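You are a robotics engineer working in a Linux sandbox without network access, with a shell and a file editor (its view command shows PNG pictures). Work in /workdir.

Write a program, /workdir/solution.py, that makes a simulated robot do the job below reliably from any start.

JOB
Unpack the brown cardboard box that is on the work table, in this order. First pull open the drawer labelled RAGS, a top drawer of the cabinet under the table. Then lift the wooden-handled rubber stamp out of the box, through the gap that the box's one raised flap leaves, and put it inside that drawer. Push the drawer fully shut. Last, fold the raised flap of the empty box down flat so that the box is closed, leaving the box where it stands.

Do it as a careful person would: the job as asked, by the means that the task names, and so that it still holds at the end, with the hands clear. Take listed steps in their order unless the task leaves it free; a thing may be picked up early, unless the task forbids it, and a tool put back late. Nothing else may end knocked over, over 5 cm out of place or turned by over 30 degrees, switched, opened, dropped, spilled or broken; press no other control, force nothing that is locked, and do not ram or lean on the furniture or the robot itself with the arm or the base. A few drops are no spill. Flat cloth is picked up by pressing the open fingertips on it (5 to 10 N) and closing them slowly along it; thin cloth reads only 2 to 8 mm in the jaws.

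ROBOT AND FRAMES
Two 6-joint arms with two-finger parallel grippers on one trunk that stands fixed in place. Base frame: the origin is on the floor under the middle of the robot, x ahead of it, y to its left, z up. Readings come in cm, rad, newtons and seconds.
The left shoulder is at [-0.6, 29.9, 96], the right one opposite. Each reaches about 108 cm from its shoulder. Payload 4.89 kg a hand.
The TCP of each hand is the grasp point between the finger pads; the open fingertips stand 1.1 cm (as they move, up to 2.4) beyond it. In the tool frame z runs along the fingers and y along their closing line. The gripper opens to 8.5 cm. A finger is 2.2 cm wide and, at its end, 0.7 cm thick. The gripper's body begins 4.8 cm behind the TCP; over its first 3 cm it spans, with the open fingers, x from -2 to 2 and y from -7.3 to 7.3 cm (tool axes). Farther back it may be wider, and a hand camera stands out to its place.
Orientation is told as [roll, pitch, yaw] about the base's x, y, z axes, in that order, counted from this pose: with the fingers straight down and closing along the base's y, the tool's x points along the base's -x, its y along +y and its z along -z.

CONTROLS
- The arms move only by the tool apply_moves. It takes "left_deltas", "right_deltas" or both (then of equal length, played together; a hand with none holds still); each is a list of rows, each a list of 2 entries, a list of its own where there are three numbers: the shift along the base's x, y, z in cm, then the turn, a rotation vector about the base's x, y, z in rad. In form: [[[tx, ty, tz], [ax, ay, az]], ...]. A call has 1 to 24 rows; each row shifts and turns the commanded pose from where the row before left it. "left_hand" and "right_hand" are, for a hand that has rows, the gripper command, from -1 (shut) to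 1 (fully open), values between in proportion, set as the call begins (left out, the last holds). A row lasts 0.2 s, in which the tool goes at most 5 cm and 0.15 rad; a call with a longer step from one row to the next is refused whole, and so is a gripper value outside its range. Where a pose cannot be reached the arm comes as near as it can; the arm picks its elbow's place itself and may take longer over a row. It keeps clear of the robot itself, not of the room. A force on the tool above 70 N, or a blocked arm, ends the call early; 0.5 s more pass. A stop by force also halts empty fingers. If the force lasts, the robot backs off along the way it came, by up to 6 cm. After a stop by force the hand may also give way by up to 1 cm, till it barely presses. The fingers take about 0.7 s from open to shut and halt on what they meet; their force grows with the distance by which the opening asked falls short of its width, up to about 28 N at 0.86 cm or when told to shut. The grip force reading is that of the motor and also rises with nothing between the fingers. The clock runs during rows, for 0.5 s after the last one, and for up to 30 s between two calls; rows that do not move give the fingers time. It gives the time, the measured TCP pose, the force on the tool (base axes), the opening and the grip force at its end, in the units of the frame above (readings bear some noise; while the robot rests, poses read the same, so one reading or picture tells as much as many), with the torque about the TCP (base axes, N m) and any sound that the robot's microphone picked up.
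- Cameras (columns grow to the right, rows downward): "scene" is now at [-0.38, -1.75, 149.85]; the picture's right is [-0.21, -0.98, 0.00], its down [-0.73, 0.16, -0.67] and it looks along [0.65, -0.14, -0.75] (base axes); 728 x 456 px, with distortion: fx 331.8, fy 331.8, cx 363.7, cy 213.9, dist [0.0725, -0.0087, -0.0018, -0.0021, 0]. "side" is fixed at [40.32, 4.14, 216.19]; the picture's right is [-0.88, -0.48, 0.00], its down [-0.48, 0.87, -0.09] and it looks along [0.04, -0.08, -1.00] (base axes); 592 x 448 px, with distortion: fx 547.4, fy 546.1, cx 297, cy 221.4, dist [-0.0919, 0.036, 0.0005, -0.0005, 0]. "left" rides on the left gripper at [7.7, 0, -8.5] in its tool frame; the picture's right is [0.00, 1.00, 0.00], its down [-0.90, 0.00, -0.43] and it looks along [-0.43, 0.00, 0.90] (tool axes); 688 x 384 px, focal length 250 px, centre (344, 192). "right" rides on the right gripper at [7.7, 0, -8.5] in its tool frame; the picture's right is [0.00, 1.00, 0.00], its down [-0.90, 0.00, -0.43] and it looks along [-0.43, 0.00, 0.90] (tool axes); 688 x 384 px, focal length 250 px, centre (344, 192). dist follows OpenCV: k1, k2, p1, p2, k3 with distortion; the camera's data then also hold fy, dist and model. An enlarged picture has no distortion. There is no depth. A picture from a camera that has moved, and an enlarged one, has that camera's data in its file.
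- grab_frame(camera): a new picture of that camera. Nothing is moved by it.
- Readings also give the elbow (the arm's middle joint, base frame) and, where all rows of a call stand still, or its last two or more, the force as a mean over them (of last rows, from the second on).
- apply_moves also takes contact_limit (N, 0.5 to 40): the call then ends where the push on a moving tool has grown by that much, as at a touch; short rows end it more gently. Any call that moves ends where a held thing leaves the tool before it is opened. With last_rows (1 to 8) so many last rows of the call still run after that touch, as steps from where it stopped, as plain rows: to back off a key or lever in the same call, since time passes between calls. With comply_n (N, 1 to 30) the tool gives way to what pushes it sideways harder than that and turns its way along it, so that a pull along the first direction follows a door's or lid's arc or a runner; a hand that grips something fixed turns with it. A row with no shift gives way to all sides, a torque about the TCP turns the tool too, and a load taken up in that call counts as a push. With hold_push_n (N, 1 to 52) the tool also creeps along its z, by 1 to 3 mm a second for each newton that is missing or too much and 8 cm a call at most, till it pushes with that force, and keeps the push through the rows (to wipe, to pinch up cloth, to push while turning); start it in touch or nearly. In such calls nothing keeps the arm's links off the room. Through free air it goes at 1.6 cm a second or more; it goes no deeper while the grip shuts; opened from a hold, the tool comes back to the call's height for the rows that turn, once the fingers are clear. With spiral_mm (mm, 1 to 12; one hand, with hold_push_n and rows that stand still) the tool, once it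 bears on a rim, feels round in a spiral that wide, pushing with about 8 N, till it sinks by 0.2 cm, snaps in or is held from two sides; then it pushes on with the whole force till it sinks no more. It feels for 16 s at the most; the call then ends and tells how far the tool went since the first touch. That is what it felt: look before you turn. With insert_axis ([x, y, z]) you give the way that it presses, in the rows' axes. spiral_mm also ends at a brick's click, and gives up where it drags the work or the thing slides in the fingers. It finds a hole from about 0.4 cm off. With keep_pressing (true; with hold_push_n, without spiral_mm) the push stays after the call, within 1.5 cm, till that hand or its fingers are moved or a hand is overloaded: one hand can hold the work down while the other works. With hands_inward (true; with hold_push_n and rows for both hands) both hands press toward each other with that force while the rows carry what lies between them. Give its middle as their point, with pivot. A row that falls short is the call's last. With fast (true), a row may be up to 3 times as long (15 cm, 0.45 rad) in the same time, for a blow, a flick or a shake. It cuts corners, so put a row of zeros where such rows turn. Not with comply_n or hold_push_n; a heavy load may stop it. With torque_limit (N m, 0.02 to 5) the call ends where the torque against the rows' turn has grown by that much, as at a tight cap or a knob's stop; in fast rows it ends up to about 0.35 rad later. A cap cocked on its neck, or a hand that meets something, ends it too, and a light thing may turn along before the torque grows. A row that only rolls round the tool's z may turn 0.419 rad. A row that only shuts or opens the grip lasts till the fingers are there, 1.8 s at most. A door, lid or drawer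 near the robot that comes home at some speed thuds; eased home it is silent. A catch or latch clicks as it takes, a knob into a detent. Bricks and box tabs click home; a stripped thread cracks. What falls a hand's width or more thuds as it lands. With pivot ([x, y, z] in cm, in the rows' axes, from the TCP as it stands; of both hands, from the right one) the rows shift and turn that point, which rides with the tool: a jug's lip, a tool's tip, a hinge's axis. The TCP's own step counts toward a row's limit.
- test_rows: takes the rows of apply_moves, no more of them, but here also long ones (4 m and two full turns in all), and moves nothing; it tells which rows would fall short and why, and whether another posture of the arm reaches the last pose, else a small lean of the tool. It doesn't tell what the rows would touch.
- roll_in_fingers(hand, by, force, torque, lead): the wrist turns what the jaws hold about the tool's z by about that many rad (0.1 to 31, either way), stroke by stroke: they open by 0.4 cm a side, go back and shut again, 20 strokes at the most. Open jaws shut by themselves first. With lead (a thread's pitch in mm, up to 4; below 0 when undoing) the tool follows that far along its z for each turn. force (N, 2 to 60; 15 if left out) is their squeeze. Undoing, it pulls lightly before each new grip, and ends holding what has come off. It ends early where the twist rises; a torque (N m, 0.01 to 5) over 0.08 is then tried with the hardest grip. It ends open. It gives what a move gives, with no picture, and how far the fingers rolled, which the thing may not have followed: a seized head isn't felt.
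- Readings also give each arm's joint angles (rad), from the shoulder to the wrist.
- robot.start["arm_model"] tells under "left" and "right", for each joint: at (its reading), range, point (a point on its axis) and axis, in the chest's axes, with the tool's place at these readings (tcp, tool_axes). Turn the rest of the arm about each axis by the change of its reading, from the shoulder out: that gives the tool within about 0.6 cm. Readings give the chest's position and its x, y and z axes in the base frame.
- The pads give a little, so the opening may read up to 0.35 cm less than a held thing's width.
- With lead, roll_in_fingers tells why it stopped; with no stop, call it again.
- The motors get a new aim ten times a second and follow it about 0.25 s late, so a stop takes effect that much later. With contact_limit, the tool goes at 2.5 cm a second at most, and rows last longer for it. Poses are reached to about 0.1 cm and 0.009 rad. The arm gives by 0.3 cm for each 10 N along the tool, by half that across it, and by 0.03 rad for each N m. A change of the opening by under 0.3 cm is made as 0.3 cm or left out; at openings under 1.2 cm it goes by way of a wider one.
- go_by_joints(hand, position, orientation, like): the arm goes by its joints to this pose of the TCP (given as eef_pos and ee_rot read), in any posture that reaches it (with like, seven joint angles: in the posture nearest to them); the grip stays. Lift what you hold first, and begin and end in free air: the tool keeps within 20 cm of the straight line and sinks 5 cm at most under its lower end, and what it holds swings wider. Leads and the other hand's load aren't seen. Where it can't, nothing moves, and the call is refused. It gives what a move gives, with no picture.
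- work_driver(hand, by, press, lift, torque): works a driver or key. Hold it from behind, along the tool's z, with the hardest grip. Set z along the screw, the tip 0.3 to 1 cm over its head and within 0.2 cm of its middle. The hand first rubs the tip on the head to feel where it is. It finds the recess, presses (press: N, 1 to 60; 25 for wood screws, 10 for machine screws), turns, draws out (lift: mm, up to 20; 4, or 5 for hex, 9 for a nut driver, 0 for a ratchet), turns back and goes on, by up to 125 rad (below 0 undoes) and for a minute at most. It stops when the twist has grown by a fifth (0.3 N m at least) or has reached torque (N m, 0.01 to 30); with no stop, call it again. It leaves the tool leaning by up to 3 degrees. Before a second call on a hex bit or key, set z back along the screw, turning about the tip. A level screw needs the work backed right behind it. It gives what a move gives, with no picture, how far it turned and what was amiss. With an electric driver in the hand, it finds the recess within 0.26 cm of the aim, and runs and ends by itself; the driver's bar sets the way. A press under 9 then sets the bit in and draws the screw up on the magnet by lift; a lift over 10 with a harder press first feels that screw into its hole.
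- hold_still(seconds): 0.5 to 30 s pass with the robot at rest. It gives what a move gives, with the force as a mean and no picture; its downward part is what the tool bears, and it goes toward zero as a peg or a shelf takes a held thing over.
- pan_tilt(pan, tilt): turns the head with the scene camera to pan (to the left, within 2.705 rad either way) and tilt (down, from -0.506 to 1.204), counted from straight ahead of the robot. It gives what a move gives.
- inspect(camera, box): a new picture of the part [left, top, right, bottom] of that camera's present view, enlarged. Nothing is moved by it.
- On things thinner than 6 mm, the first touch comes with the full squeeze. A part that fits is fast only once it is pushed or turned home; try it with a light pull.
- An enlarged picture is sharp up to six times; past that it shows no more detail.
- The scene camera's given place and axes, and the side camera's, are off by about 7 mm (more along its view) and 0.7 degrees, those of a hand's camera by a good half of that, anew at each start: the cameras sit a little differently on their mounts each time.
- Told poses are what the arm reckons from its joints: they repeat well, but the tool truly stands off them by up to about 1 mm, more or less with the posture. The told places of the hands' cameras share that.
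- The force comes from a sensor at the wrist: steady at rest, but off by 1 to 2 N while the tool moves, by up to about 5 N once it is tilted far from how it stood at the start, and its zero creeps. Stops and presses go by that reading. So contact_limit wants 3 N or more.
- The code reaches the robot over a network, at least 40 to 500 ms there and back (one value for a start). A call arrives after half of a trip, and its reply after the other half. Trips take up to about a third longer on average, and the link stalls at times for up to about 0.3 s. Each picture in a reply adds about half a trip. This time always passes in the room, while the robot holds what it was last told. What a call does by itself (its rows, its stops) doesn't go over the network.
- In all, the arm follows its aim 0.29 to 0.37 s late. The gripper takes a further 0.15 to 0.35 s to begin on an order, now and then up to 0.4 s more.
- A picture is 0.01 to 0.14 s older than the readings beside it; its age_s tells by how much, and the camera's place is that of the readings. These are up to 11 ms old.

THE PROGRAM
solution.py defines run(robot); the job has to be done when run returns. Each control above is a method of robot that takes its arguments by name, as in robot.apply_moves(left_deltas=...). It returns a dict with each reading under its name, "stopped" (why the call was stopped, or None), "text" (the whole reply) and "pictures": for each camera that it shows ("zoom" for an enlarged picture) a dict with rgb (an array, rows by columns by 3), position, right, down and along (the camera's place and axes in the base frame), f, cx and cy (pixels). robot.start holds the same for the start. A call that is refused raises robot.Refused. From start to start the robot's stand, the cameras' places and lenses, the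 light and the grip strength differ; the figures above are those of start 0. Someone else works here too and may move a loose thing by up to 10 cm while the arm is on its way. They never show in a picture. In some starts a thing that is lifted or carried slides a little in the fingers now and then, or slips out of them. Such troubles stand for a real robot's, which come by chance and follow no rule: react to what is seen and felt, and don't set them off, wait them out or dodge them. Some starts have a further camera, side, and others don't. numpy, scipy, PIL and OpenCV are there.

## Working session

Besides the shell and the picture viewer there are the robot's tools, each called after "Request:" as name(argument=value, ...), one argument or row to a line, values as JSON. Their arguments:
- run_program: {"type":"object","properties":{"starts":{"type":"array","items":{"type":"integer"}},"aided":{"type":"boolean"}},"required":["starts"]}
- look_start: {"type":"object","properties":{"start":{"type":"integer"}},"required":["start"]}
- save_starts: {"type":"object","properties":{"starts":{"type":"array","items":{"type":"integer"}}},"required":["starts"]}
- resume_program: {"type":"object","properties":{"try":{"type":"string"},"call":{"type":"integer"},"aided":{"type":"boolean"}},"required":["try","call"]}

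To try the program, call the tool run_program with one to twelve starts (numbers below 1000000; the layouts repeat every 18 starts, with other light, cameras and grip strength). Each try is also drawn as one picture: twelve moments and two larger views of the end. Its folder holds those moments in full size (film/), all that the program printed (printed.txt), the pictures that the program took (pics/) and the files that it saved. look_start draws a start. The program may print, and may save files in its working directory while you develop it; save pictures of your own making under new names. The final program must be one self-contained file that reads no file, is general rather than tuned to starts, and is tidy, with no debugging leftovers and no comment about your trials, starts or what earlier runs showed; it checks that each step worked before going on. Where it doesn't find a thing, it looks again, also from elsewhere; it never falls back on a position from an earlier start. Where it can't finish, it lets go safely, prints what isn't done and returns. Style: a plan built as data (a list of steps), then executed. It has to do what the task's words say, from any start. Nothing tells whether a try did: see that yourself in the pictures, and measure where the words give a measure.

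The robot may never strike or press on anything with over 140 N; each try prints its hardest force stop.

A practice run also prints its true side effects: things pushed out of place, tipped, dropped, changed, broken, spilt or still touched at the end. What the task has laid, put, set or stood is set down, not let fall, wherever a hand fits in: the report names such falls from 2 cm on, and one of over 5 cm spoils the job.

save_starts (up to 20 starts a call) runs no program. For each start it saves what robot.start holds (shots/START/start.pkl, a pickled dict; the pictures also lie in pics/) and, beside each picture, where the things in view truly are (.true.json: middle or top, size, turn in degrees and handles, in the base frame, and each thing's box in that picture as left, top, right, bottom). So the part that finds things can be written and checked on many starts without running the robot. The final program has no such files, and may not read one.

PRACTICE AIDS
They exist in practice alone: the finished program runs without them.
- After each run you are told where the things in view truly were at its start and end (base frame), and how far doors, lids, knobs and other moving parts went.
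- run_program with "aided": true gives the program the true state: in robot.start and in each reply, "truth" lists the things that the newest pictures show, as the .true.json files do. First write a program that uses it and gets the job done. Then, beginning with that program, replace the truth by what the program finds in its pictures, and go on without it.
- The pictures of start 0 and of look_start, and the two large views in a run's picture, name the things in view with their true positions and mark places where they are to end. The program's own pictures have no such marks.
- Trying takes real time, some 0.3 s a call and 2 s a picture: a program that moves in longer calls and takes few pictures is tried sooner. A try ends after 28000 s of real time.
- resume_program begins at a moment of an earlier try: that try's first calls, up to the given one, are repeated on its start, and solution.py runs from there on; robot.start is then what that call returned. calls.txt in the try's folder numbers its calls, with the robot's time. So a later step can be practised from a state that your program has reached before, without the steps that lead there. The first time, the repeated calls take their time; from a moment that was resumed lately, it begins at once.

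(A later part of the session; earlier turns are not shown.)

Request:
run_program(
  starts=[2,4,5,6,7,8,9,10,11,12],
  aided=true,
)

```text
start 2: the program ran to its end; ended at 116 s after 72 calls; force stops 0; side effects: none; picture: runs/008_start2/film.png
truly, at the start (base frame, cm): rag drawer middle [74.4, -4.5, 80.0], slid to 0.0 (shut 0.0, open 40.0); rubber stamp middle [74.0, -6.0, 98.5], turned 0.0 degrees; cardboard box front flap middle [66.1, -6.0, 112.2], turned to 6.0 degrees (shut -90.0, open 60.0)
truly, at the end (base frame, cm): rag drawer middle [74.4, -4.5, 80.0], slid to 0.0 (shut 0.0, open 40.0); rubber stamp middle [69.9, -9.0, 79.6], turned -6.0 degrees; cardboard box front flap middle [73.4, -6.0, 105.7], turned to -90.0 degrees (shut -90.0, open 60.0)
truly, parts that move: rag drawer slides from 0 (shut) to 400 (open) mm: 0 at the start, 0 to 218.5 on the way, 0 at the end; cardboard box front flap turns from -90 (shut) to 60 (open) degrees: 6 at the start, -90 to 6 on the way, -90 at the end; cardboard box left flap turns from -90 (shut) to 60 (open) degrees: -90 at the start, -90 to -90 on the way, -90 at the end; cardboard box right flap turns from -90 (shut) to 60 (open) degrees: -90 at the start, -90 to -90 on the way, -90 at the end; card drawer slides from 0 (shut) to 400 (open) mm: 0 at the start, 0 to 0 on the way, 0 at the end; cardboard box back flap turns from -90 (shut) to 60 (open) degrees: -90 at the start, -90 to -90 on the way, -90 at the end

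start 4: the program ran to its end; ended at 49 s after 41 calls; force stops 0; side effects: none; picture: runs/008_start4/film.png
truly, at the start (base frame, cm): rag drawer middle [69.4, -4.5, 80.0], slid to 0.0 (shut 0.0, open 40.0); rubber stamp middle [69.0, -6.0, 98.5], turned 0.0 degrees; cardboard box front flap middle [61.1, -6.0, 112.2], turned to 6.0 degrees (shut -90.0, open 60.0)
truly, at the end (base frame, cm): rag drawer middle [47.5, -4.5, 80.0], slid to 21.91 (shut 0.0, open 40.0); rubber stamp middle [65.3, -3.6, 98.5], turned -135.0 degrees; rag drawer top [57.1, -4.5, 75.7], turned 0.0 degrees; cardboard box front flap middle [61.1, -6.0, 112.2], turned to 6.0 degrees (shut -90.0, open 60.0); cardboard box back flap middle [81.6, -6.0, 105.7], turned to -90.0 degrees (shut -90.0, open 60.0); cardboard box left flap middle [75.0, 5.6, 105.2], turned to -90.0 degrees (shut -90.0, open 60.0); cardboard box right flap middle [75.0, -17.6, 105.2], turned to -90.0 degrees (shut -90.0, open 60.0); cardboard box middle [75.0, -6.0, 99.6], turned -90.0 degrees; steel tongs middle [96.4, 17.6, 95.2], turned 2.0 degrees; valve seat ring middle [85.5, 26.6, 94.9], turned 0.0 degrees; shop rag middle [50.0, 2.0, 75.8], its own corners [[44.6, -10.4, 75.8], [44.8, -10.3, 76.0], [43.8, 13.6, 76.0], [43.6, 13.6, 75.8]], 52% lying open; measuring jug middle [110.5, -5.0, 101.2], turned 90.0 degrees; valve seat ring middle [91.4, 26.7, 94.9], turned 20.0 degrees
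truly, parts that move: rag drawer slides from 0 (shut) to 400 (open) mm: 0 at the start, 0 to 219.1 on the way, 219.1 at the end; cardboard box front flap turns from -90 (shut) to 60 (open) degrees: 6 at the start, 6 to 6 on the way, 6 at the end; cardboard box left flap turns from -90 (shut) to 60 (open) degrees: -90 at the start, -90 to -90 on the way, -90 at the end; cardboard box right flap turns from -90 (shut) to 60 (open) degrees: -90 at the start, -90 to -90 on the way, -90 at the end; card drawer slides from 0 (shut) to 400 (open) mm: 0 at the start, 0 to 0 on the way, 0 at the end; cardboard box back flap turns from -90 (shut) to 60 (open) degrees: -90 at the start, -90 to -90 on the way, -90 at the end

start 5: the program ran to its end; ended at 106 s after 72 calls; force stops 0; side effects: none; picture: runs/008_start5/film.png
truly, at the start (base frame, cm): rag drawer middle [64.4, -4.5, 80.0], slid to 0.0 (shut 0.0, open 40.0); rubber stamp middle [64.0, -6.0, 98.5], turned 0.0 degrees; cardboard box front flap middle [56.1, -6.0, 112.2], turned to 6.0 degrees (shut -90.0, open 60.0); cardboard box left flap middle [70.0, 5.6, 105.2], turned to -90.0 degrees (shut -90.0, open 60.0); cardboard box right flap middle [70.0, -17.6, 105.2], turned to -90.0 degrees (shut -90.0, open 60.0)
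truly, at the end (base frame, cm): rag drawer middle [64.4, -4.5, 80.0], slid to 0.0 (shut 0.0, open 40.0); rubber stamp middle [60.1, -9.1, 79.6], turned 0.0 degrees; cardboard box front flap middle [63.4, -6.0, 105.7], turned to -90.0 degrees (shut -90.0, open 60.0)
truly, parts that move: rag drawer slides from 0 (shut) to 400 (open) mm: 0 at the start, 0 to 218.4 on the way, 0 at the end; cardboard box front flap turns from -90 (shut) to 60 (open) degrees: 6 at the start, -90 to 6 on the way, -90 at the end; cardboard box left flap turns from -90 (shut) to 60 (open) degrees: -90 at the start, -90 to -90 on the way, -90 at the end; cardboard box right flap turns from -90 (shut) to 60 (open) degrees: -90 at the start, -90 to -90 on the way, -90 at the end; card drawer slides from 0 (shut) to 400 (open) mm: 0 at the start, 0 to 0 on the way, 0 at the end; cardboard box back flap turns from -90 (shut) to 60 (open) degrees: -90 at the start, -90 to -90 on the way, -90 at the end

start 6: the program ran to its end; ended at 113 s after 72 calls; force stops 0; side effects: none; picture: runs/008_start6/film.png
truly, at the start (base frame, cm): rag drawer middle [74.4, -4.5, 80.0], slid to 0.0 (shut 0.0, open 40.0); rubber stamp middle [74.0, -6.0, 98.5], turned 0.0 degrees; cardboard box front flap middle [66.1, -6.0, 112.2], turned to 6.0 degrees (shut -90.0, open 60.0)
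truly, at the end (base frame, cm): rag drawer middle [74.4, -4.5, 80.0], slid to 0.0 (shut 0.0, open 40.0); rubber stamp middle [70.1, -9.0, 79.6], turned 0.0 degrees; cardboard box front flap middle [73.4, -6.0, 105.7], turned to -90.0 degrees (shut -90.0, open 60.0)
truly, parts that move: rag drawer slides from 0 (shut) to 400 (open) mm: 0 at the start, 0 to 218.7 on the way, 0 at the end; cardboard box front flap turns from -90 (shut) to 60 (open) degrees: 6 at the start, -90 to 6 on the way, -90 at the end; cardboard box left flap turns from -90 (shut) to 60 (open) degrees: -90 at the start, -90 to -90 on the way, -90 at the end; cardboard box right flap turns from -90 (shut) to 60 (open) degrees: -90 at the start, -90 to -90 on the way, -90 at the end; card drawer slides from 0 (shut) to 400 (open) mm: 0 at the start, 0 to 0 on the way, 0 at the end; cardboard box back flap turns from -90 (shut) to 60 (open) degrees: -90 at the start, -90 to -90 on the way, -90 at the end

start 7: the program ran to its end; ended at 119 s after 72 calls; force stops 0; side effects: none; picture: runs/008_start7/film.png
truly, at the start (base frame, cm): rag drawer middle [74.4, 5.5, 80.0], slid to 0.0 (shut 0.0, open 40.0); rubber stamp middle [74.0, 4.0, 98.5], turned 0.0 degrees; cardboard box front flap middle [66.1, 4.0, 112.2], turned to 6.0 degrees (shut -90.0, open 60.0)
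truly, at the end (base frame, cm): rag drawer middle [74.4, 5.5, 80.0], slid to 0.0 (shut 0.0, open 40.0); rubber stamp middle [70.0, 1.0, 79.6], turned 1.0 degrees; cardboard box front flap middle [73.4, 4.0, 105.7], turned to -90.0 degrees (shut -90.0, open 60.0)
truly, parts that move: rag drawer slides from 0 (shut) to 400 (open) mm: 0 at the start, 0 to 218.6 on the way, 0 at the end; cardboard box front flap turns from -90 (shut) to 60 (open) degrees: 6 at the start, -90 to 6 on the way, -90 at the end; cardboard box left flap turns from -90 (shut) to 60 (open) degrees: -90 at the start, -90 to -90 on the way, -90 at the end; cardboard box right flap turns from -90 (shut) to 60 (open) degrees: -90 at the start, -90 to -90 on the way, -90 at the end; card drawer slides from 0 (shut) to 400 (open) mm: 0 at the start, 0 to 0 on the way, 0 at the end; cardboard box back flap turns from -90 (shut) to 60 (open) degrees: -90 at the start, -90 to -90 on the way, -90 at the end

start 8: the program ran to its end; ended at 123 s after 72 calls; force stops 0; side effects: none; picture: runs/008_start8/film.png
truly, at the start (base frame, cm): rag drawer middle [69.4, -4.5, 80.0], slid to 0.0 (shut 0.0, open 40.0); rubber stamp middle [69.0, -6.0, 98.5], turned 0.0 degrees; cardboard box front flap middle [61.1, -6.0, 112.2], turned to 6.0 degrees (shut -90.0, open 60.0); cardboard box right flap middle [75.0, -17.6, 105.2], turned to -90.0 degrees (shut -90.0, open 60.0); cardboard box left flap middle [75.0, 5.6, 105.2], turned to -90.0 degrees (shut -90.0, open 60.0)
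truly, at the end (base frame, cm): rag drawer middle [69.4, -4.5, 80.0], slid to 0.0 (shut 0.0, open 40.0); rubber stamp middle [65.0, -9.0, 79.6], turned 1.0 degrees; cardboard box front flap middle [68.4, -6.0, 105.7], turned to -90.0 degrees (shut -90.0, open 60.0)
truly, parts that move: rag drawer slides from 0 (shut) to 400 (open) mm: 0 at the start, 0 to 218.7 on the way, 0 at the end; cardboard box front flap turns from -90 (shut) to 60 (open) degrees: 6 at the start, -90 to 6 on the way, -90 at the end; cardboard box right flap turns from -90 (shut) to 60 (open) degrees: -90 at the start, -90 to -90 on the way, -90 at the end; cardboard box left flap turns from -90 (shut) to 60 (open) degrees: -90 at the start, -90 to -90 on the way, -90 at the end; card drawer slides from 0 (shut) to 400 (open) mm: 0 at the start, 0 to 0 on the way, 0 at the end; cardboard box back flap turns from -90 (shut) to 60 (open) degrees: -90 at the start, -90 to -90 on the way, -90 at the end

start 9: the program ran to its end; ended at 106 s after 72 calls; force stops 0; side effects: none; picture: runs/008_start9/film.png
truly, at the start (base frame, cm): rag drawer middle [64.4, -4.5, 80.0], slid to 0.0 (shut 0.0, open 40.0); rubber stamp middle [64.0, -6.0, 98.5], turned 0.0 degrees; cardboard box front flap middle [56.1, -6.0, 112.2], turned to 6.0 degrees (shut -90.0, open 60.0); cardboard box left flap middle [70.0, 5.6, 105.2], turned to -90.0 degrees (shut -90.0, open 60.0); cardboard box right flap middle [70.0, -17.6, 105.2], turned to -90.0 degrees (shut -90.0, open 60.0)
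truly, at the end (base frame, cm): rag drawer middle [64.4, -4.5, 80.0], slid to 0.0 (shut 0.0, open 40.0); rubber stamp middle [59.9, -8.9, 79.6], turned 0.0 degrees; cardboard box front flap middle [63.4, -6.0, 105.7], turned to -90.0 degrees (shut -90.0, open 60.0)
truly, parts that move: rag drawer slides from 0 (shut) to 400 (open) mm: 0 at the start, 0 to 218 on the way, 0 at the end; cardboard box front flap turns from -90 (shut) to 60 (open) degrees: 6 at the start, -90 to 6 on the way, -90 at the end; cardboard box left flap turns from -90 (shut) to 60 (open) degrees: -90 at the start, -90 to -90 on the way, -90 at the end; cardboard box right flap turns from -90 (shut) to 60 (open) degrees: -90 at the start, -90 to -90 on the way, -90 at the end; card drawer slides from 0 (shut) to 400 (open) mm: 0 at the start, 0 to 0 on the way, 0 at the end; cardboard box back flap turns from -90 (shut) to 60 (open) degrees: -90 at the start, -90 to -90 on the way, -90 at the end

start 10: the program ran to its end; ended at 57 s after 41 calls; force stops 0; side effects: none; picture: runs/008_start10/film.png
truly, at the start (base frame, cm): rag drawer middle [74.4, -4.5, 80.0], slid to 0.0 (shut 0.0, open 40.0); rubber stamp middle [74.0, -6.0, 98.5], turned 0.0 degrees; cardboard box front flap middle [66.1, -6.0, 112.2], turned to 6.0 degrees (shut -90.0, open 60.0)
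truly, at the end (base frame, cm): rag drawer middle [52.5, -4.5, 80.0], slid to 21.89 (shut 0.0, open 40.0); rubber stamp middle [78.8, -0.5, 96.2], turned -5.0 degrees; rag drawer top [62.1, -4.5, 75.7], turned 0.0 degrees; cardboard box front flap middle [66.1, -6.0, 112.2], turned to 6.0 degrees (shut -90.0, open 60.0); cardboard box back flap middle [86.6, -6.0, 105.7], turned to -90.0 degrees (shut -90.0, open 60.0); cardboard box left flap middle [80.0, 5.6, 105.2], turned to -90.0 degrees (shut -90.0, open 60.0); cardboard box right flap middle [80.0, -17.6, 105.2], turned to -90.0 degrees (shut -90.0, open 60.0); cardboard box middle [80.0, -6.0, 99.6], turned -90.0 degrees; masking tape middle [78.1, -16.0, 76.9], turned 0.0 degrees; steel tongs middle [101.4, 17.6, 95.2], turned 2.0 degrees; valve seat ring middle [90.5, 26.6, 94.9], turned 0.0 degrees; shop rag middle [55.0, 2.0, 75.8], its own corners [[49.6, -10.4, 75.8], [49.8, -10.3, 76.0], [48.9, 13.6, 76.0], [48.6, 13.6, 75.8]], 52% lying open; measuring jug middle [115.5, -5.0, 101.2], turned 90.0 degrees; valve seat ring middle [96.4, 26.7, 94.9], turned 20.0 degrees
truly, parts that move: rag drawer slides from 0 (shut) to 400 (open) mm: 0 at the start, 0 to 218.9 on the way, 218.9 at the end; cardboard box front flap turns from -90 (shut) to 60 (open) degrees: 6 at the start, 6 to 6 on the way, 6 at the end; cardboard box left flap turns from -90 (shut) to 60 (open) degrees: -90 at the start, -90 to -90 on the way, -90 at the end; cardboard box right flap turns from -90 (shut) to 60 (open) degrees: -90 at the start, -90 to -90 on the way, -90 at the end; card drawer slides from 0 (shut) to 400 (open) mm: 0 at the start, 0 to 0 on the way, 0 at the end; cardboard box back flap turns from -90 (shut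) to 60 (open) degrees: -90 at the start, -90 to -90 on the way, -90 at the end

start 11: the program ran to its end; ended at 106 s after 72 calls; force stops 0; side effects: none; picture: runs/008_start11/film.png
truly, at the start (base frame, cm): rag drawer middle [74.4, 5.5, 80.0], slid to 0.0 (shut 0.0, open 40.0); rubber stamp middle [74.0, 4.0, 98.5], turned 0.0 degrees; cardboard box front flap middle [66.1, 4.0, 112.2], turned to 6.0 degrees (shut -90.0, open 60.0)
truly, at the end (base frame, cm): rag drawer middle [74.4, 5.5, 80.0], slid to 0.0 (shut 0.0, open 40.0); rubber stamp middle [70.2, 1.0, 79.6], turned 4.0 degrees; cardboard box front flap middle [73.4, 4.0, 105.7], turned to -90.0 degrees (shut -90.0, open 60.0)
truly, parts that move: rag drawer slides from 0 (shut) to 400 (open) mm: 0 at the start, 0 to 219.7 on the way, 0 at the end; cardboard box front flap turns from -90 (shut) to 60 (open) degrees: 6 at the start, -90 to 6 on the way, -90 at the end; cardboard box left flap turns from -90 (shut) to 60 (open) degrees: -90 at the start, -90 to -90 on the way, -90 at the end; cardboard box right flap turns from -90 (shut) to 60 (open) degrees: -90 at the start, -90 to -90 on the way, -90 at the end; card drawer slides from 0 (shut) to 400 (open) mm: 0 at the start, 0 to 0 on the way, 0 at the end; cardboard box back flap turns from -90 (shut) to 60 (open) degrees: -90 at the start, -90 to -90 on the way, -90 at the end

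start 12: the program ran to its end; ended at 105 s after 72 calls; force stops 0; side effects: none; picture: runs/008_start12/film.png
truly, at the start (base frame, cm): rag drawer middle [69.4, -4.5, 80.0], slid to 0.0 (shut 0.0, open 40.0); rubber stamp middle [69.0, -6.0, 98.5], turned 0.0 degrees; cardboard box front flap middle [61.1, -6.0, 112.2], turned to 6.0 degrees (shut -90.0, open 60.0); cardboard box right flap middle [75.0, -17.6, 105.2], turned to -90.0 degrees (shut -90.0, open 60.0)
truly, at the end (base frame, cm): rag drawer middle [69.4, -4.5, 80.0], slid to 0.0 (shut 0.0, open 40.0); rubber stamp middle [65.1, -9.0, 79.6], turned 0.0 degrees; cardboard box front flap middle [68.4, -6.0, 105.7], turned to -90.0 degrees (shut -90.0, open 60.0)
truly, parts that move: rag drawer slides from 0 (shut) to 400 (open) mm: 0 at the start, 0 to 218.8 on the way, 0 at the end; cardboard box front flap turns from -90 (shut) to 60 (open) degrees: 6 at the start, -90 to 6 on the way, -90 at the end; cardboard box right flap turns from -90 (shut) to 60 (open) degrees: -90 at the start, -90 to -90 on the way, -90 at the end; cardboard box left flap turns from -90 (shut) to 60 (open) degrees: -90 at the start, -90 to -90 on the way, -90 at the end; card drawer slides from 0 (shut) to 400 (open) mm: 0 at the start, 0 to 0 on the way, 0 at the end; cardboard box back flap turns from -90 (shut) to 60 (open) degrees: -90 at the start, -90 to -90 on the way, -90 at the end
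```

```bash
cd /workdir; grep -E "CHANGED|LOST" runs/00[78]*/log.txt | grep -v -E "nail brush|shop rag|carry rubber|placed rubber|end cardboard box front" | cut -c1-200; grep -c "STOP stopped" runs/00[78]*/log.txt
```

```text
runs/007_start1/log.txt:   CHANGED s116 valve seat ring [80.5, 26.6, 94.9] [86.4, 26.7, 94.9] 20.0 0
runs/007_start1/log.txt:   CHANGED s109 valve seat ring [86.4, 26.7, 94.9] [80.5, 26.6, 94.9] 0.0 0
runs/007_start1/log.txt:   CHANGED s109 valve seat ring [80.5, 26.6, 94.9] [86.4, 26.7, 94.9] 20.0 0
runs/007_start1/log.txt:   CHANGED s109 valve seat ring [86.4, 26.7, 94.9] [80.5, 32.0, 94.9] 40.0 0
runs/007_start1/log.txt:   CHANGED grip valve seat ring [80.5, 32.0, 94.9] [80.5, 26.6, 94.9] 0.0 0
runs/007_start1/log.txt:   CHANGED grip valve seat ring [80.5, 26.6, 94.9] [86.4, 26.7, 94.9] 20.0 0
runs/007_start1/log.txt:   CHANGED grip valve seat ring [86.4, 26.7, 94.9] [80.5, 32.0, 94.9] 40.0 0
runs/007_start1/log.txt:   CHANGED carry valve seat ring [80.5, 32.0, 94.9] [80.5, 26.6, 94.9] 0.0 0
runs/007_start1/log.txt:   CHANGED carry valve seat ring [80.5, 26.6, 94.9] [86.4, 26.7, 94.9] 20.0 0
runs/007_start1/log.txt:   CHANGED shut rubber stamp [38.2, -9.1, 79.6] [60.1, -9.1, 79.6] 0.0 0
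runs/007_start3/log.txt:   CHANGED s116 valve seat ring [90.5, 36.6, 94.9] [96.4, 36.7, 94.9] 20.0 0
runs/007_start3/log.txt:   CHANGED s109 valve seat ring [96.4, 36.7, 94.9] [90.5, 36.6, 94.9] 0.0 0
runs/007_start3/log.txt:   CHANGED s109 valve seat ring [90.5, 36.6, 94.9] [96.4, 36.7, 94.9] 20.0 0
runs/007_start3/log.txt:   CHANGED s109 valve seat ring [96.4, 36.7, 94.9] [90.5, 42.0, 94.9] 40.0 0
runs/007_start3/log.txt:   CHANGED grip valve seat ring [90.5, 42.0, 94.9] [90.5, 36.6, 94.9] 0.0 0
runs/007_start3/log.txt:   CHANGED grip valve seat ring [90.5, 36.6, 94.9] [96.4, 36.7, 94.9] 20.0 0
runs/007_start3/log.txt:   CHANGED carry valve seat ring [96.4, 36.7, 94.9] [90.5, 36.6, 94.9] 0.0 0
runs/007_start3/log.txt:   CHANGED carry valve seat ring [90.5, 36.6, 94.9] [96.4, 36.7, 94.9] 20.0 0
runs/007_start3/log.txt:   CHANGED shut rubber stamp [48.3, 0.9, 79.7] [70.1, 0.9, 79.7] 3.0 1
runs/008_start10/log.txt:   CHANGED s116 valve seat ring [90.5, 26.6, 94.9] [96.4, 26.7, 94.9] 20.0 0
runs/008_start10/log.txt:   CHANGED s109 valve seat ring [96.4, 26.7, 94.9] [90.5, 26.6, 94.9] 0.0 0
runs/008_start10/log.txt:   CHANGED s109 valve seat ring [90.5, 26.6, 94.9] [96.4, 26.7, 94.9] 20.0 0
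runs/008_start10/log.txt:   CHANGED s109 valve seat ring [96.4, 26.7, 94.9] [90.5, 32.0, 94.9] 40.0 0
runs/008_start10/log.txt:   CHANGED grip valve seat ring [90.5, 32.0, 94.9] [90.5, 26.6, 94.9] 0.0 0
runs/008_start10/log.txt:   CHANGED grip valve seat ring [90.5, 26.6, 94.9] [96.4, 26.7, 94.9] 20.0 0
runs/008_start10/log.txt:LOST clock: 53.8
runs/008_start10/log.txt:   CHANGED lost rubber stamp [74.0, -6.0, 98.5] [78.8, -0.5, 96.2] -5.0 89
runs/008_start10/log.txt:   CHANGED lost valve seat ring [96.4, 26.7, 94.9] [90.5, 26.6, 94.9] 0.0 0
runs/008_start10/log.txt:   CHANGED lost valve seat ring [90.5, 26.6, 94.9] [96.4, 26.7, 94.9] 20.0 0
runs/008_start10/log.txt:   CHANGED lost valve seat ring [96.4, 26.7, 94.9] [90.5, 26.6, 94.9] 0.0 0
runs/008_start10/log.txt:   CHANGED lost valve seat ring [90.5, 26.6, 94.9] [96.4, 26.7, 94.9] 20.0 0
runs/008_start10/log.txt:   CHANGED lost valve seat ring [96.4, 26.7, 94.9] [90.5, 26.6, 94.9] 0.0 0
runs/008_start10/log.txt:   CHANGED lost valve seat ring [90.5, 26.6, 94.9] [96.4, 26.7, 94.9] 20.0 0
runs/008_start11/log.txt:   CHANGED s109 valve seat ring [90.5, 36.6, 94.9] [96.4, 36.7, 94.9] 20.0 0
runs/008_start11/log.txt:   CHANGED s109 valve seat ring [96.4, 36.7, 94.9] [90.5, 42.0, 94.9] 40.0 0
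runs/008_start11/log.txt:   CHANGED grip valve seat ring [90.5, 42.0, 94.9] [90.5, 36.6, 94.9] 0.0 0
runs/008_start11/log.txt:   CHANGED grip valve seat ring [90.5, 36.6, 94.9] [96.4, 36.7, 94.9] 20.0 0
runs/008_start11/log.txt:   CHANGED carry valve seat ring [96.4, 36.7, 94.9] [90.5, 36.6, 94.9] 0.0 0
runs/008_start11/log.txt:   CHANGED carry valve seat ring [90.5, 36.6, 94.9] [96.4, 36.7, 94.9] 20.0 0
runs/008_start11/log.txt:   CHANGED shut rubber stamp [48.2, 1.0, 79.6] [70.2, 1.0, 79.6] 4.0 0
runs/008_start12/log.txt:   CHANGED s116 valve seat ring [85.5, 26.6, 94.9] [91.4, 26.7, 94.9] 20.0 0
runs/008_start12/log.txt:   CHANGED s109 valve seat ring [91.4, 26.7, 94.9] [85.5, 26.6, 94.9] 0.0 0
runs/008_start12/log.txt:   CHANGED s109 valve seat ring [85.5, 26.6, 94.9] [91.4, 26.7, 94.9] 20.0 0
runs/008_start12/log.txt:   CHANGED s109 valve seat ring [91.4, 26.7, 94.9] [85.5, 32.0, 94.9] 40.0 0
runs/008_start12/log.txt:   CHANGED grip valve seat ring [85.5, 32.0, 94.9] [85.5, 26.6, 94.9] 0.0 0
runs/008_start12/log.txt:   CHANGED grip valve seat ring [85.5, 26.6, 94.9] [91.4, 26.7, 94.9] 20.0 0
runs/008_start12/log.txt:   CHANGED carry valve seat ring [91.4, 26.7, 94.9] [85.5, 26.6, 94.9] 0.0 0
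runs/008_start12/log.txt:   CHANGED carry valve seat ring [85.5, 26.6, 94.9] [91.4, 26.7, 94.9] 20.0 0
runs/008_start12/log.txt:   CHANGED shut rubber stamp [43.3, -9.0, 79.6] [65.1, -9.0, 79.6] 0.0 0
runs/008_start2/log.txt:   CHANGED s116 valve seat ring [90.5, 26.6, 94.9] [96.4, 26.7, 94.9] 20.0 0
runs/008_start2/log.txt:   CHANGED s109 valve seat ring [96.4, 26.7, 94.9] [90.5, 26.6, 94.9] 0.0 0
runs/008_start2/log.txt:   CHANGED s109 valve seat ring [90.5, 26.6, 94.9] [96.4, 26.7, 94.9] 20.0 0
runs/008_start2/log.txt:   CHANGED s109 valve seat ring [96.4, 26.7, 94.9] [90.5, 32.0, 94.9] 40.0 0
runs/008_start2/log.txt:   CHANGED grip valve seat ring [90.5, 32.0, 94.9] [90.5, 26.6, 94.9] 0.0 0
runs/008_start2/log.txt:   CHANGED grip valve seat ring [90.5, 26.6, 94.9] [96.4, 26.7, 94.9] 20.0 0
runs/008_start2/log.txt:   CHANGED carry valve seat ring [96.4, 26.7, 94.9] [90.5, 26.6, 94.9] 0.0 0
runs/008_start2/log.txt:   CHANGED carry valve seat ring [90.5, 26.6, 94.9] [96.4, 26.7, 94.9] 20.0 0
runs/008_start2/log.txt:   CHANGED shut rubber stamp [48.1, -9.0, 79.6] [69.9, -9.0, 79.6] -6.0 0
runs/008_start4/log.txt:   CHANGED s116 valve seat ring [85.5, 26.6, 94.9] [91.4, 26.7, 94.9] 20.0 0
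runs/008_start4/log.txt:   CHANGED s109 valve seat ring [91.4, 26.7, 94.9] [85.5, 26.6, 94.9] 0.0 0
runs/008_start4/log.txt:   CHANGED s109 valve seat ring [85.5, 26.6, 94.9] [91.4, 26.7, 94.9] 20.0 0
runs/008_start4/log.txt:   CHANGED s109 valve seat ring [91.4, 26.7, 94.9] [85.5, 32.0, 94.9] 40.0 0
runs/008_start4/log.txt:   CHANGED grip valve seat ring [85.5, 32.0, 94.9] [85.5, 26.6, 94.9] 0.0 0
runs/008_start4/log.txt:   CHANGED grip valve seat ring [85.5, 26.6, 94.9] [91.4, 26.7, 94.9] 20.0 0
runs/008_start4/log.txt:   CHANGED grip valve seat ring [91.4, 26.7, 94.9] [85.5, 32.0, 94.9] 40.0 0
runs/008_start4/log.txt:LOST clock: 47.1
runs/008_start4/log.txt:   CHANGED lost rubber stamp [69.0, -6.0, 98.5] [65.3, -3.6, 98.5] -135.0 0
runs/008_start4/log.txt:   CHANGED lost valve seat ring [85.5, 32.0, 94.9] [85.5, 26.6, 94.9] 0.0 0
runs/008_start4/log.txt:   CHANGED lost valve seat ring [85.5, 26.6, 94.9] [91.4, 26.7, 94.9] 20.0 0
runs/008_start4/log.txt:   CHANGED lost valve seat ring [91.4, 26.7, 94.9] [85.5, 26.6, 94.9] 0.0 0
runs/008_start4/log.txt:   CHANGED lost valve seat ring [85.5, 26.6, 94.9] [91.4, 26.7, 94.9] 20.0 0
runs/008_start4/log.txt:   CHANGED lost valve seat ring [91.4, 26.7, 94.9] [85.5, 26.6, 94.9] 0.0 0
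runs/008_start4/log.txt:   CHANGED lost valve seat ring [85.5, 26.6, 94.9] [91.4, 26.7, 94.9] 20.0 0
runs/008_start5/log.txt:   CHANGED s109 valve seat ring [80.5, 26.6, 94.9] [86.4, 26.7, 94.9] 20.0 0
runs/008_start5/log.txt:   CHANGED s109 valve seat ring [86.4, 26.7, 94.9] [80.5, 32.0, 94.9] 40.0 0
runs/008_start5/log.txt:   CHANGED grip valve seat ring [80.5, 32.0, 94.9] [80.5, 26.6, 94.9] 0.0 0
runs/008_start5/log.txt:   CHANGED grip valve seat ring [80.5, 26.6, 94.9] [86.4, 26.7, 94.9] 20.0 0
runs/008_start5/log.txt:   CHANGED grip valve seat ring [86.4, 26.7, 94.9] [80.5, 32.0, 94.9] 40.0 0
runs/008_start5/log.txt:   CHANGED carry valve seat ring [80.5, 32.0, 94.9] [80.5, 26.6, 94.9] 0.0 0
runs/008_start5/log.txt:   CHANGED carry valve seat ring [80.5, 26.6, 94.9] [86.4, 26.7, 94.9] 20.0 0
runs/008_start5/log.txt:   CHANGED shut rubber stamp [38.2, -9.1, 79.6] [60.1, -9.1, 79.6] 0.0 0
runs/008_start6/log.txt:   CHANGED s116 valve seat ring [90.5, 26.6, 94.9] [96.4, 26.7, 94.9] 20.0 0
runs/008_start6/log.txt:   CHANGED s109 valve seat ring [96.4, 26.7, 94.9] [90.5, 26.6, 94.9] 0.0 0
runs/008_start6/log.txt:   CHANGED s109 valve seat ring [90.5, 26.6, 94.9] [96.4, 26.7, 94.9] 20.0 0
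runs/008_start6/log.txt:   CHANGED s109 valve seat ring [96.4, 26.7, 94.9] [90.5, 32.0, 94.9] 40.0 0
runs/008_start6/log.txt:   CHANGED grip valve seat ring [90.5, 32.0, 94.9] [90.5, 26.6, 94.9] 0.0 0
runs/008_start6/log.txt:   CHANGED grip valve seat ring [90.5, 26.6, 94.9] [96.4, 26.7, 94.9] 20.0 0
runs/008_start6/log.txt:   CHANGED carry valve seat ring [96.4, 26.7, 94.9] [90.5, 26.6, 94.9] 0.0 0
runs/008_start6/log.txt:   CHANGED carry valve seat ring [90.5, 26.6, 94.9] [96.4, 26.7, 94.9] 20.0 0
runs/008_start6/log.txt:   CHANGED shut rubber stamp [48.2, -9.0, 79.6] [70.1, -9.0, 79.6] 0.0 0
runs/008_start7/log.txt:   CHANGED s116 valve seat ring [90.5, 36.6, 94.9] [96.4, 36.7, 94.9] 20.0 0
runs/008_start7/log.txt:   CHANGED s109 valve seat ring [96.4, 36.7, 94.9] [90.5, 36.6, 94.9] 0.0 0
runs/008_start7/log.txt:   CHANGED s109 valve seat ring [90.5, 36.6, 94.9] [96.4, 36.7, 94.9] 20.0 0
runs/008_start7/log.txt:   CHANGED s109 valve seat ring [96.4, 36.7, 94.9] [90.5, 42.0, 94.9] 40.0 0
runs/008_start7/log.txt:   CHANGED grip valve seat ring [90.5, 42.0, 94.9] [90.5, 36.6, 94.9] 0.0 0
runs/008_start7/log.txt:   CHANGED grip valve seat ring [90.5, 36.6, 94.9] [96.4, 36.7, 94.9] 20.0 0
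runs/008_start7/log.txt:   CHANGED carry valve seat ring [96.4, 36.7, 94.9] [90.5, 36.6, 94.9] 0.0 0
runs/008_start7/log.txt:   CHANGED carry valve seat ring [90.5, 36.6, 94.9] [96.4, 36.7, 94.9] 20.0 0
runs/008_start7/log.txt:   CHANGED shut rubber stamp [48.1, 1.0, 79.6] [70.0, 1.0, 79.6] 1.0 0
runs/008_start8/log.txt:   CHANGED s116 valve seat ring [85.5, 26.6, 94.9] [91.4, 26.7, 94.9] 20.0 0
runs/008_start8/log.txt:   CHANGED s109 valve seat ring [91.4, 26.7, 94.9] [85.5, 26.6, 94.9] 0.0 0
runs/008_start8/log.txt:   CHANGED s109 valve seat ring [85.5, 26.6, 94.9] [91.4, 26.7, 94.9] 20.0 0
runs/008_start8/log.txt:   CHANGED s109 valve seat ring [91.4, 26.7, 94.9] [85.5, 32.0, 94.9] 40.0 0
runs/008_start8/log.txt:   CHANGED grip valve seat ring [85.5, 32.0, 94.9] [85.5, 26.6, 94.9] 0.0 0
runs/008_start8/log.txt:   CHANGED grip valve seat ring [85.5, 26.6, 94.9] [91.4, 26.7, 94.9] 20.0 0
runs/008_start8/log.txt:   CHANGED grip valve seat ring [91.4, 26.7, 94.9] [85.5, 32.0, 94.9] 40.0 0
runs/008_start8/log.txt:   CHANGED carry valve seat ring [85.5, 32.0, 94.9] [85.5, 26.6, 94.9] 0.0 0
runs/008_start8/log.txt:   CHANGED carry valve seat ring [85.5, 26.6, 94.9] [91.4, 26.7, 94.9] 20.0 0
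runs/008_start8/log.txt:   CHANGED shut rubber stamp [43.1, -9.0, 79.6] [65.0, -9.0, 79.6] 1.0 0
runs/008_start9/log.txt:   CHANGED s116 valve seat ring [80.5, 26.6, 94.9] [86.4, 26.7, 94.9] 20.0 0
runs/008_start9/log.txt:   CHANGED s109 valve seat ring [86.4, 26.7, 94.9] [80.5, 26.6, 94.9] 0.0 0
runs/008_start9/log.txt:   CHANGED s109 valve seat ring [80.5, 26.6, 94.9] [86.4, 26.7, 94.9] 20.0 0
runs/008_start9/log.txt:   CHANGED s109 valve seat ring [86.4, 26.7, 94.9] [80.5, 32.0, 94.9] 40.0 0
runs/008_start9/log.txt:   CHANGED grip valve seat ring [80.5, 32.0, 94.9] [80.5, 26.6, 94.9] 0.0 0
runs/008_start9/log.txt:   CHANGED grip valve seat ring [80.5, 26.6, 94.9] [86.4, 26.7, 94.9] 20.0 0
runs/008_start9/log.txt:   CHANGED grip valve seat ring [86.4, 26.7, 94.9] [80.5, 32.0, 94.9] 40.0 0
runs/008_start9/log.txt:   CHANGED carry valve seat ring [80.5, 32.0, 94.9] [80.5, 26.6, 94.9] 0.0 0
runs/008_start9/log.txt:   CHANGED carry valve seat ring [80.5, 26.6, 94.9] [86.4, 26.7, 94.9] 20.0 0
runs/008_start9/log.txt:   CHANGED shut rubber stamp [38.1, -8.9, 79.6] [59.9, -8.9, 79.6] 0.0 0
runs/007_start1/log.txt:3
runs/007_start3/log.txt:3
runs/008_start10/log.txt:1
runs/008_start11/log.txt:3
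runs/008_start12/log.txt:3
runs/008_start2/log.txt:3
runs/008_start4/log.txt:1
runs/008_start5/log.txt:3
runs/008_start6/log.txt:3
runs/008_start7/log.txt:3
runs/008_start8/log.txt:3
runs/008_start9/log.txt:3
```

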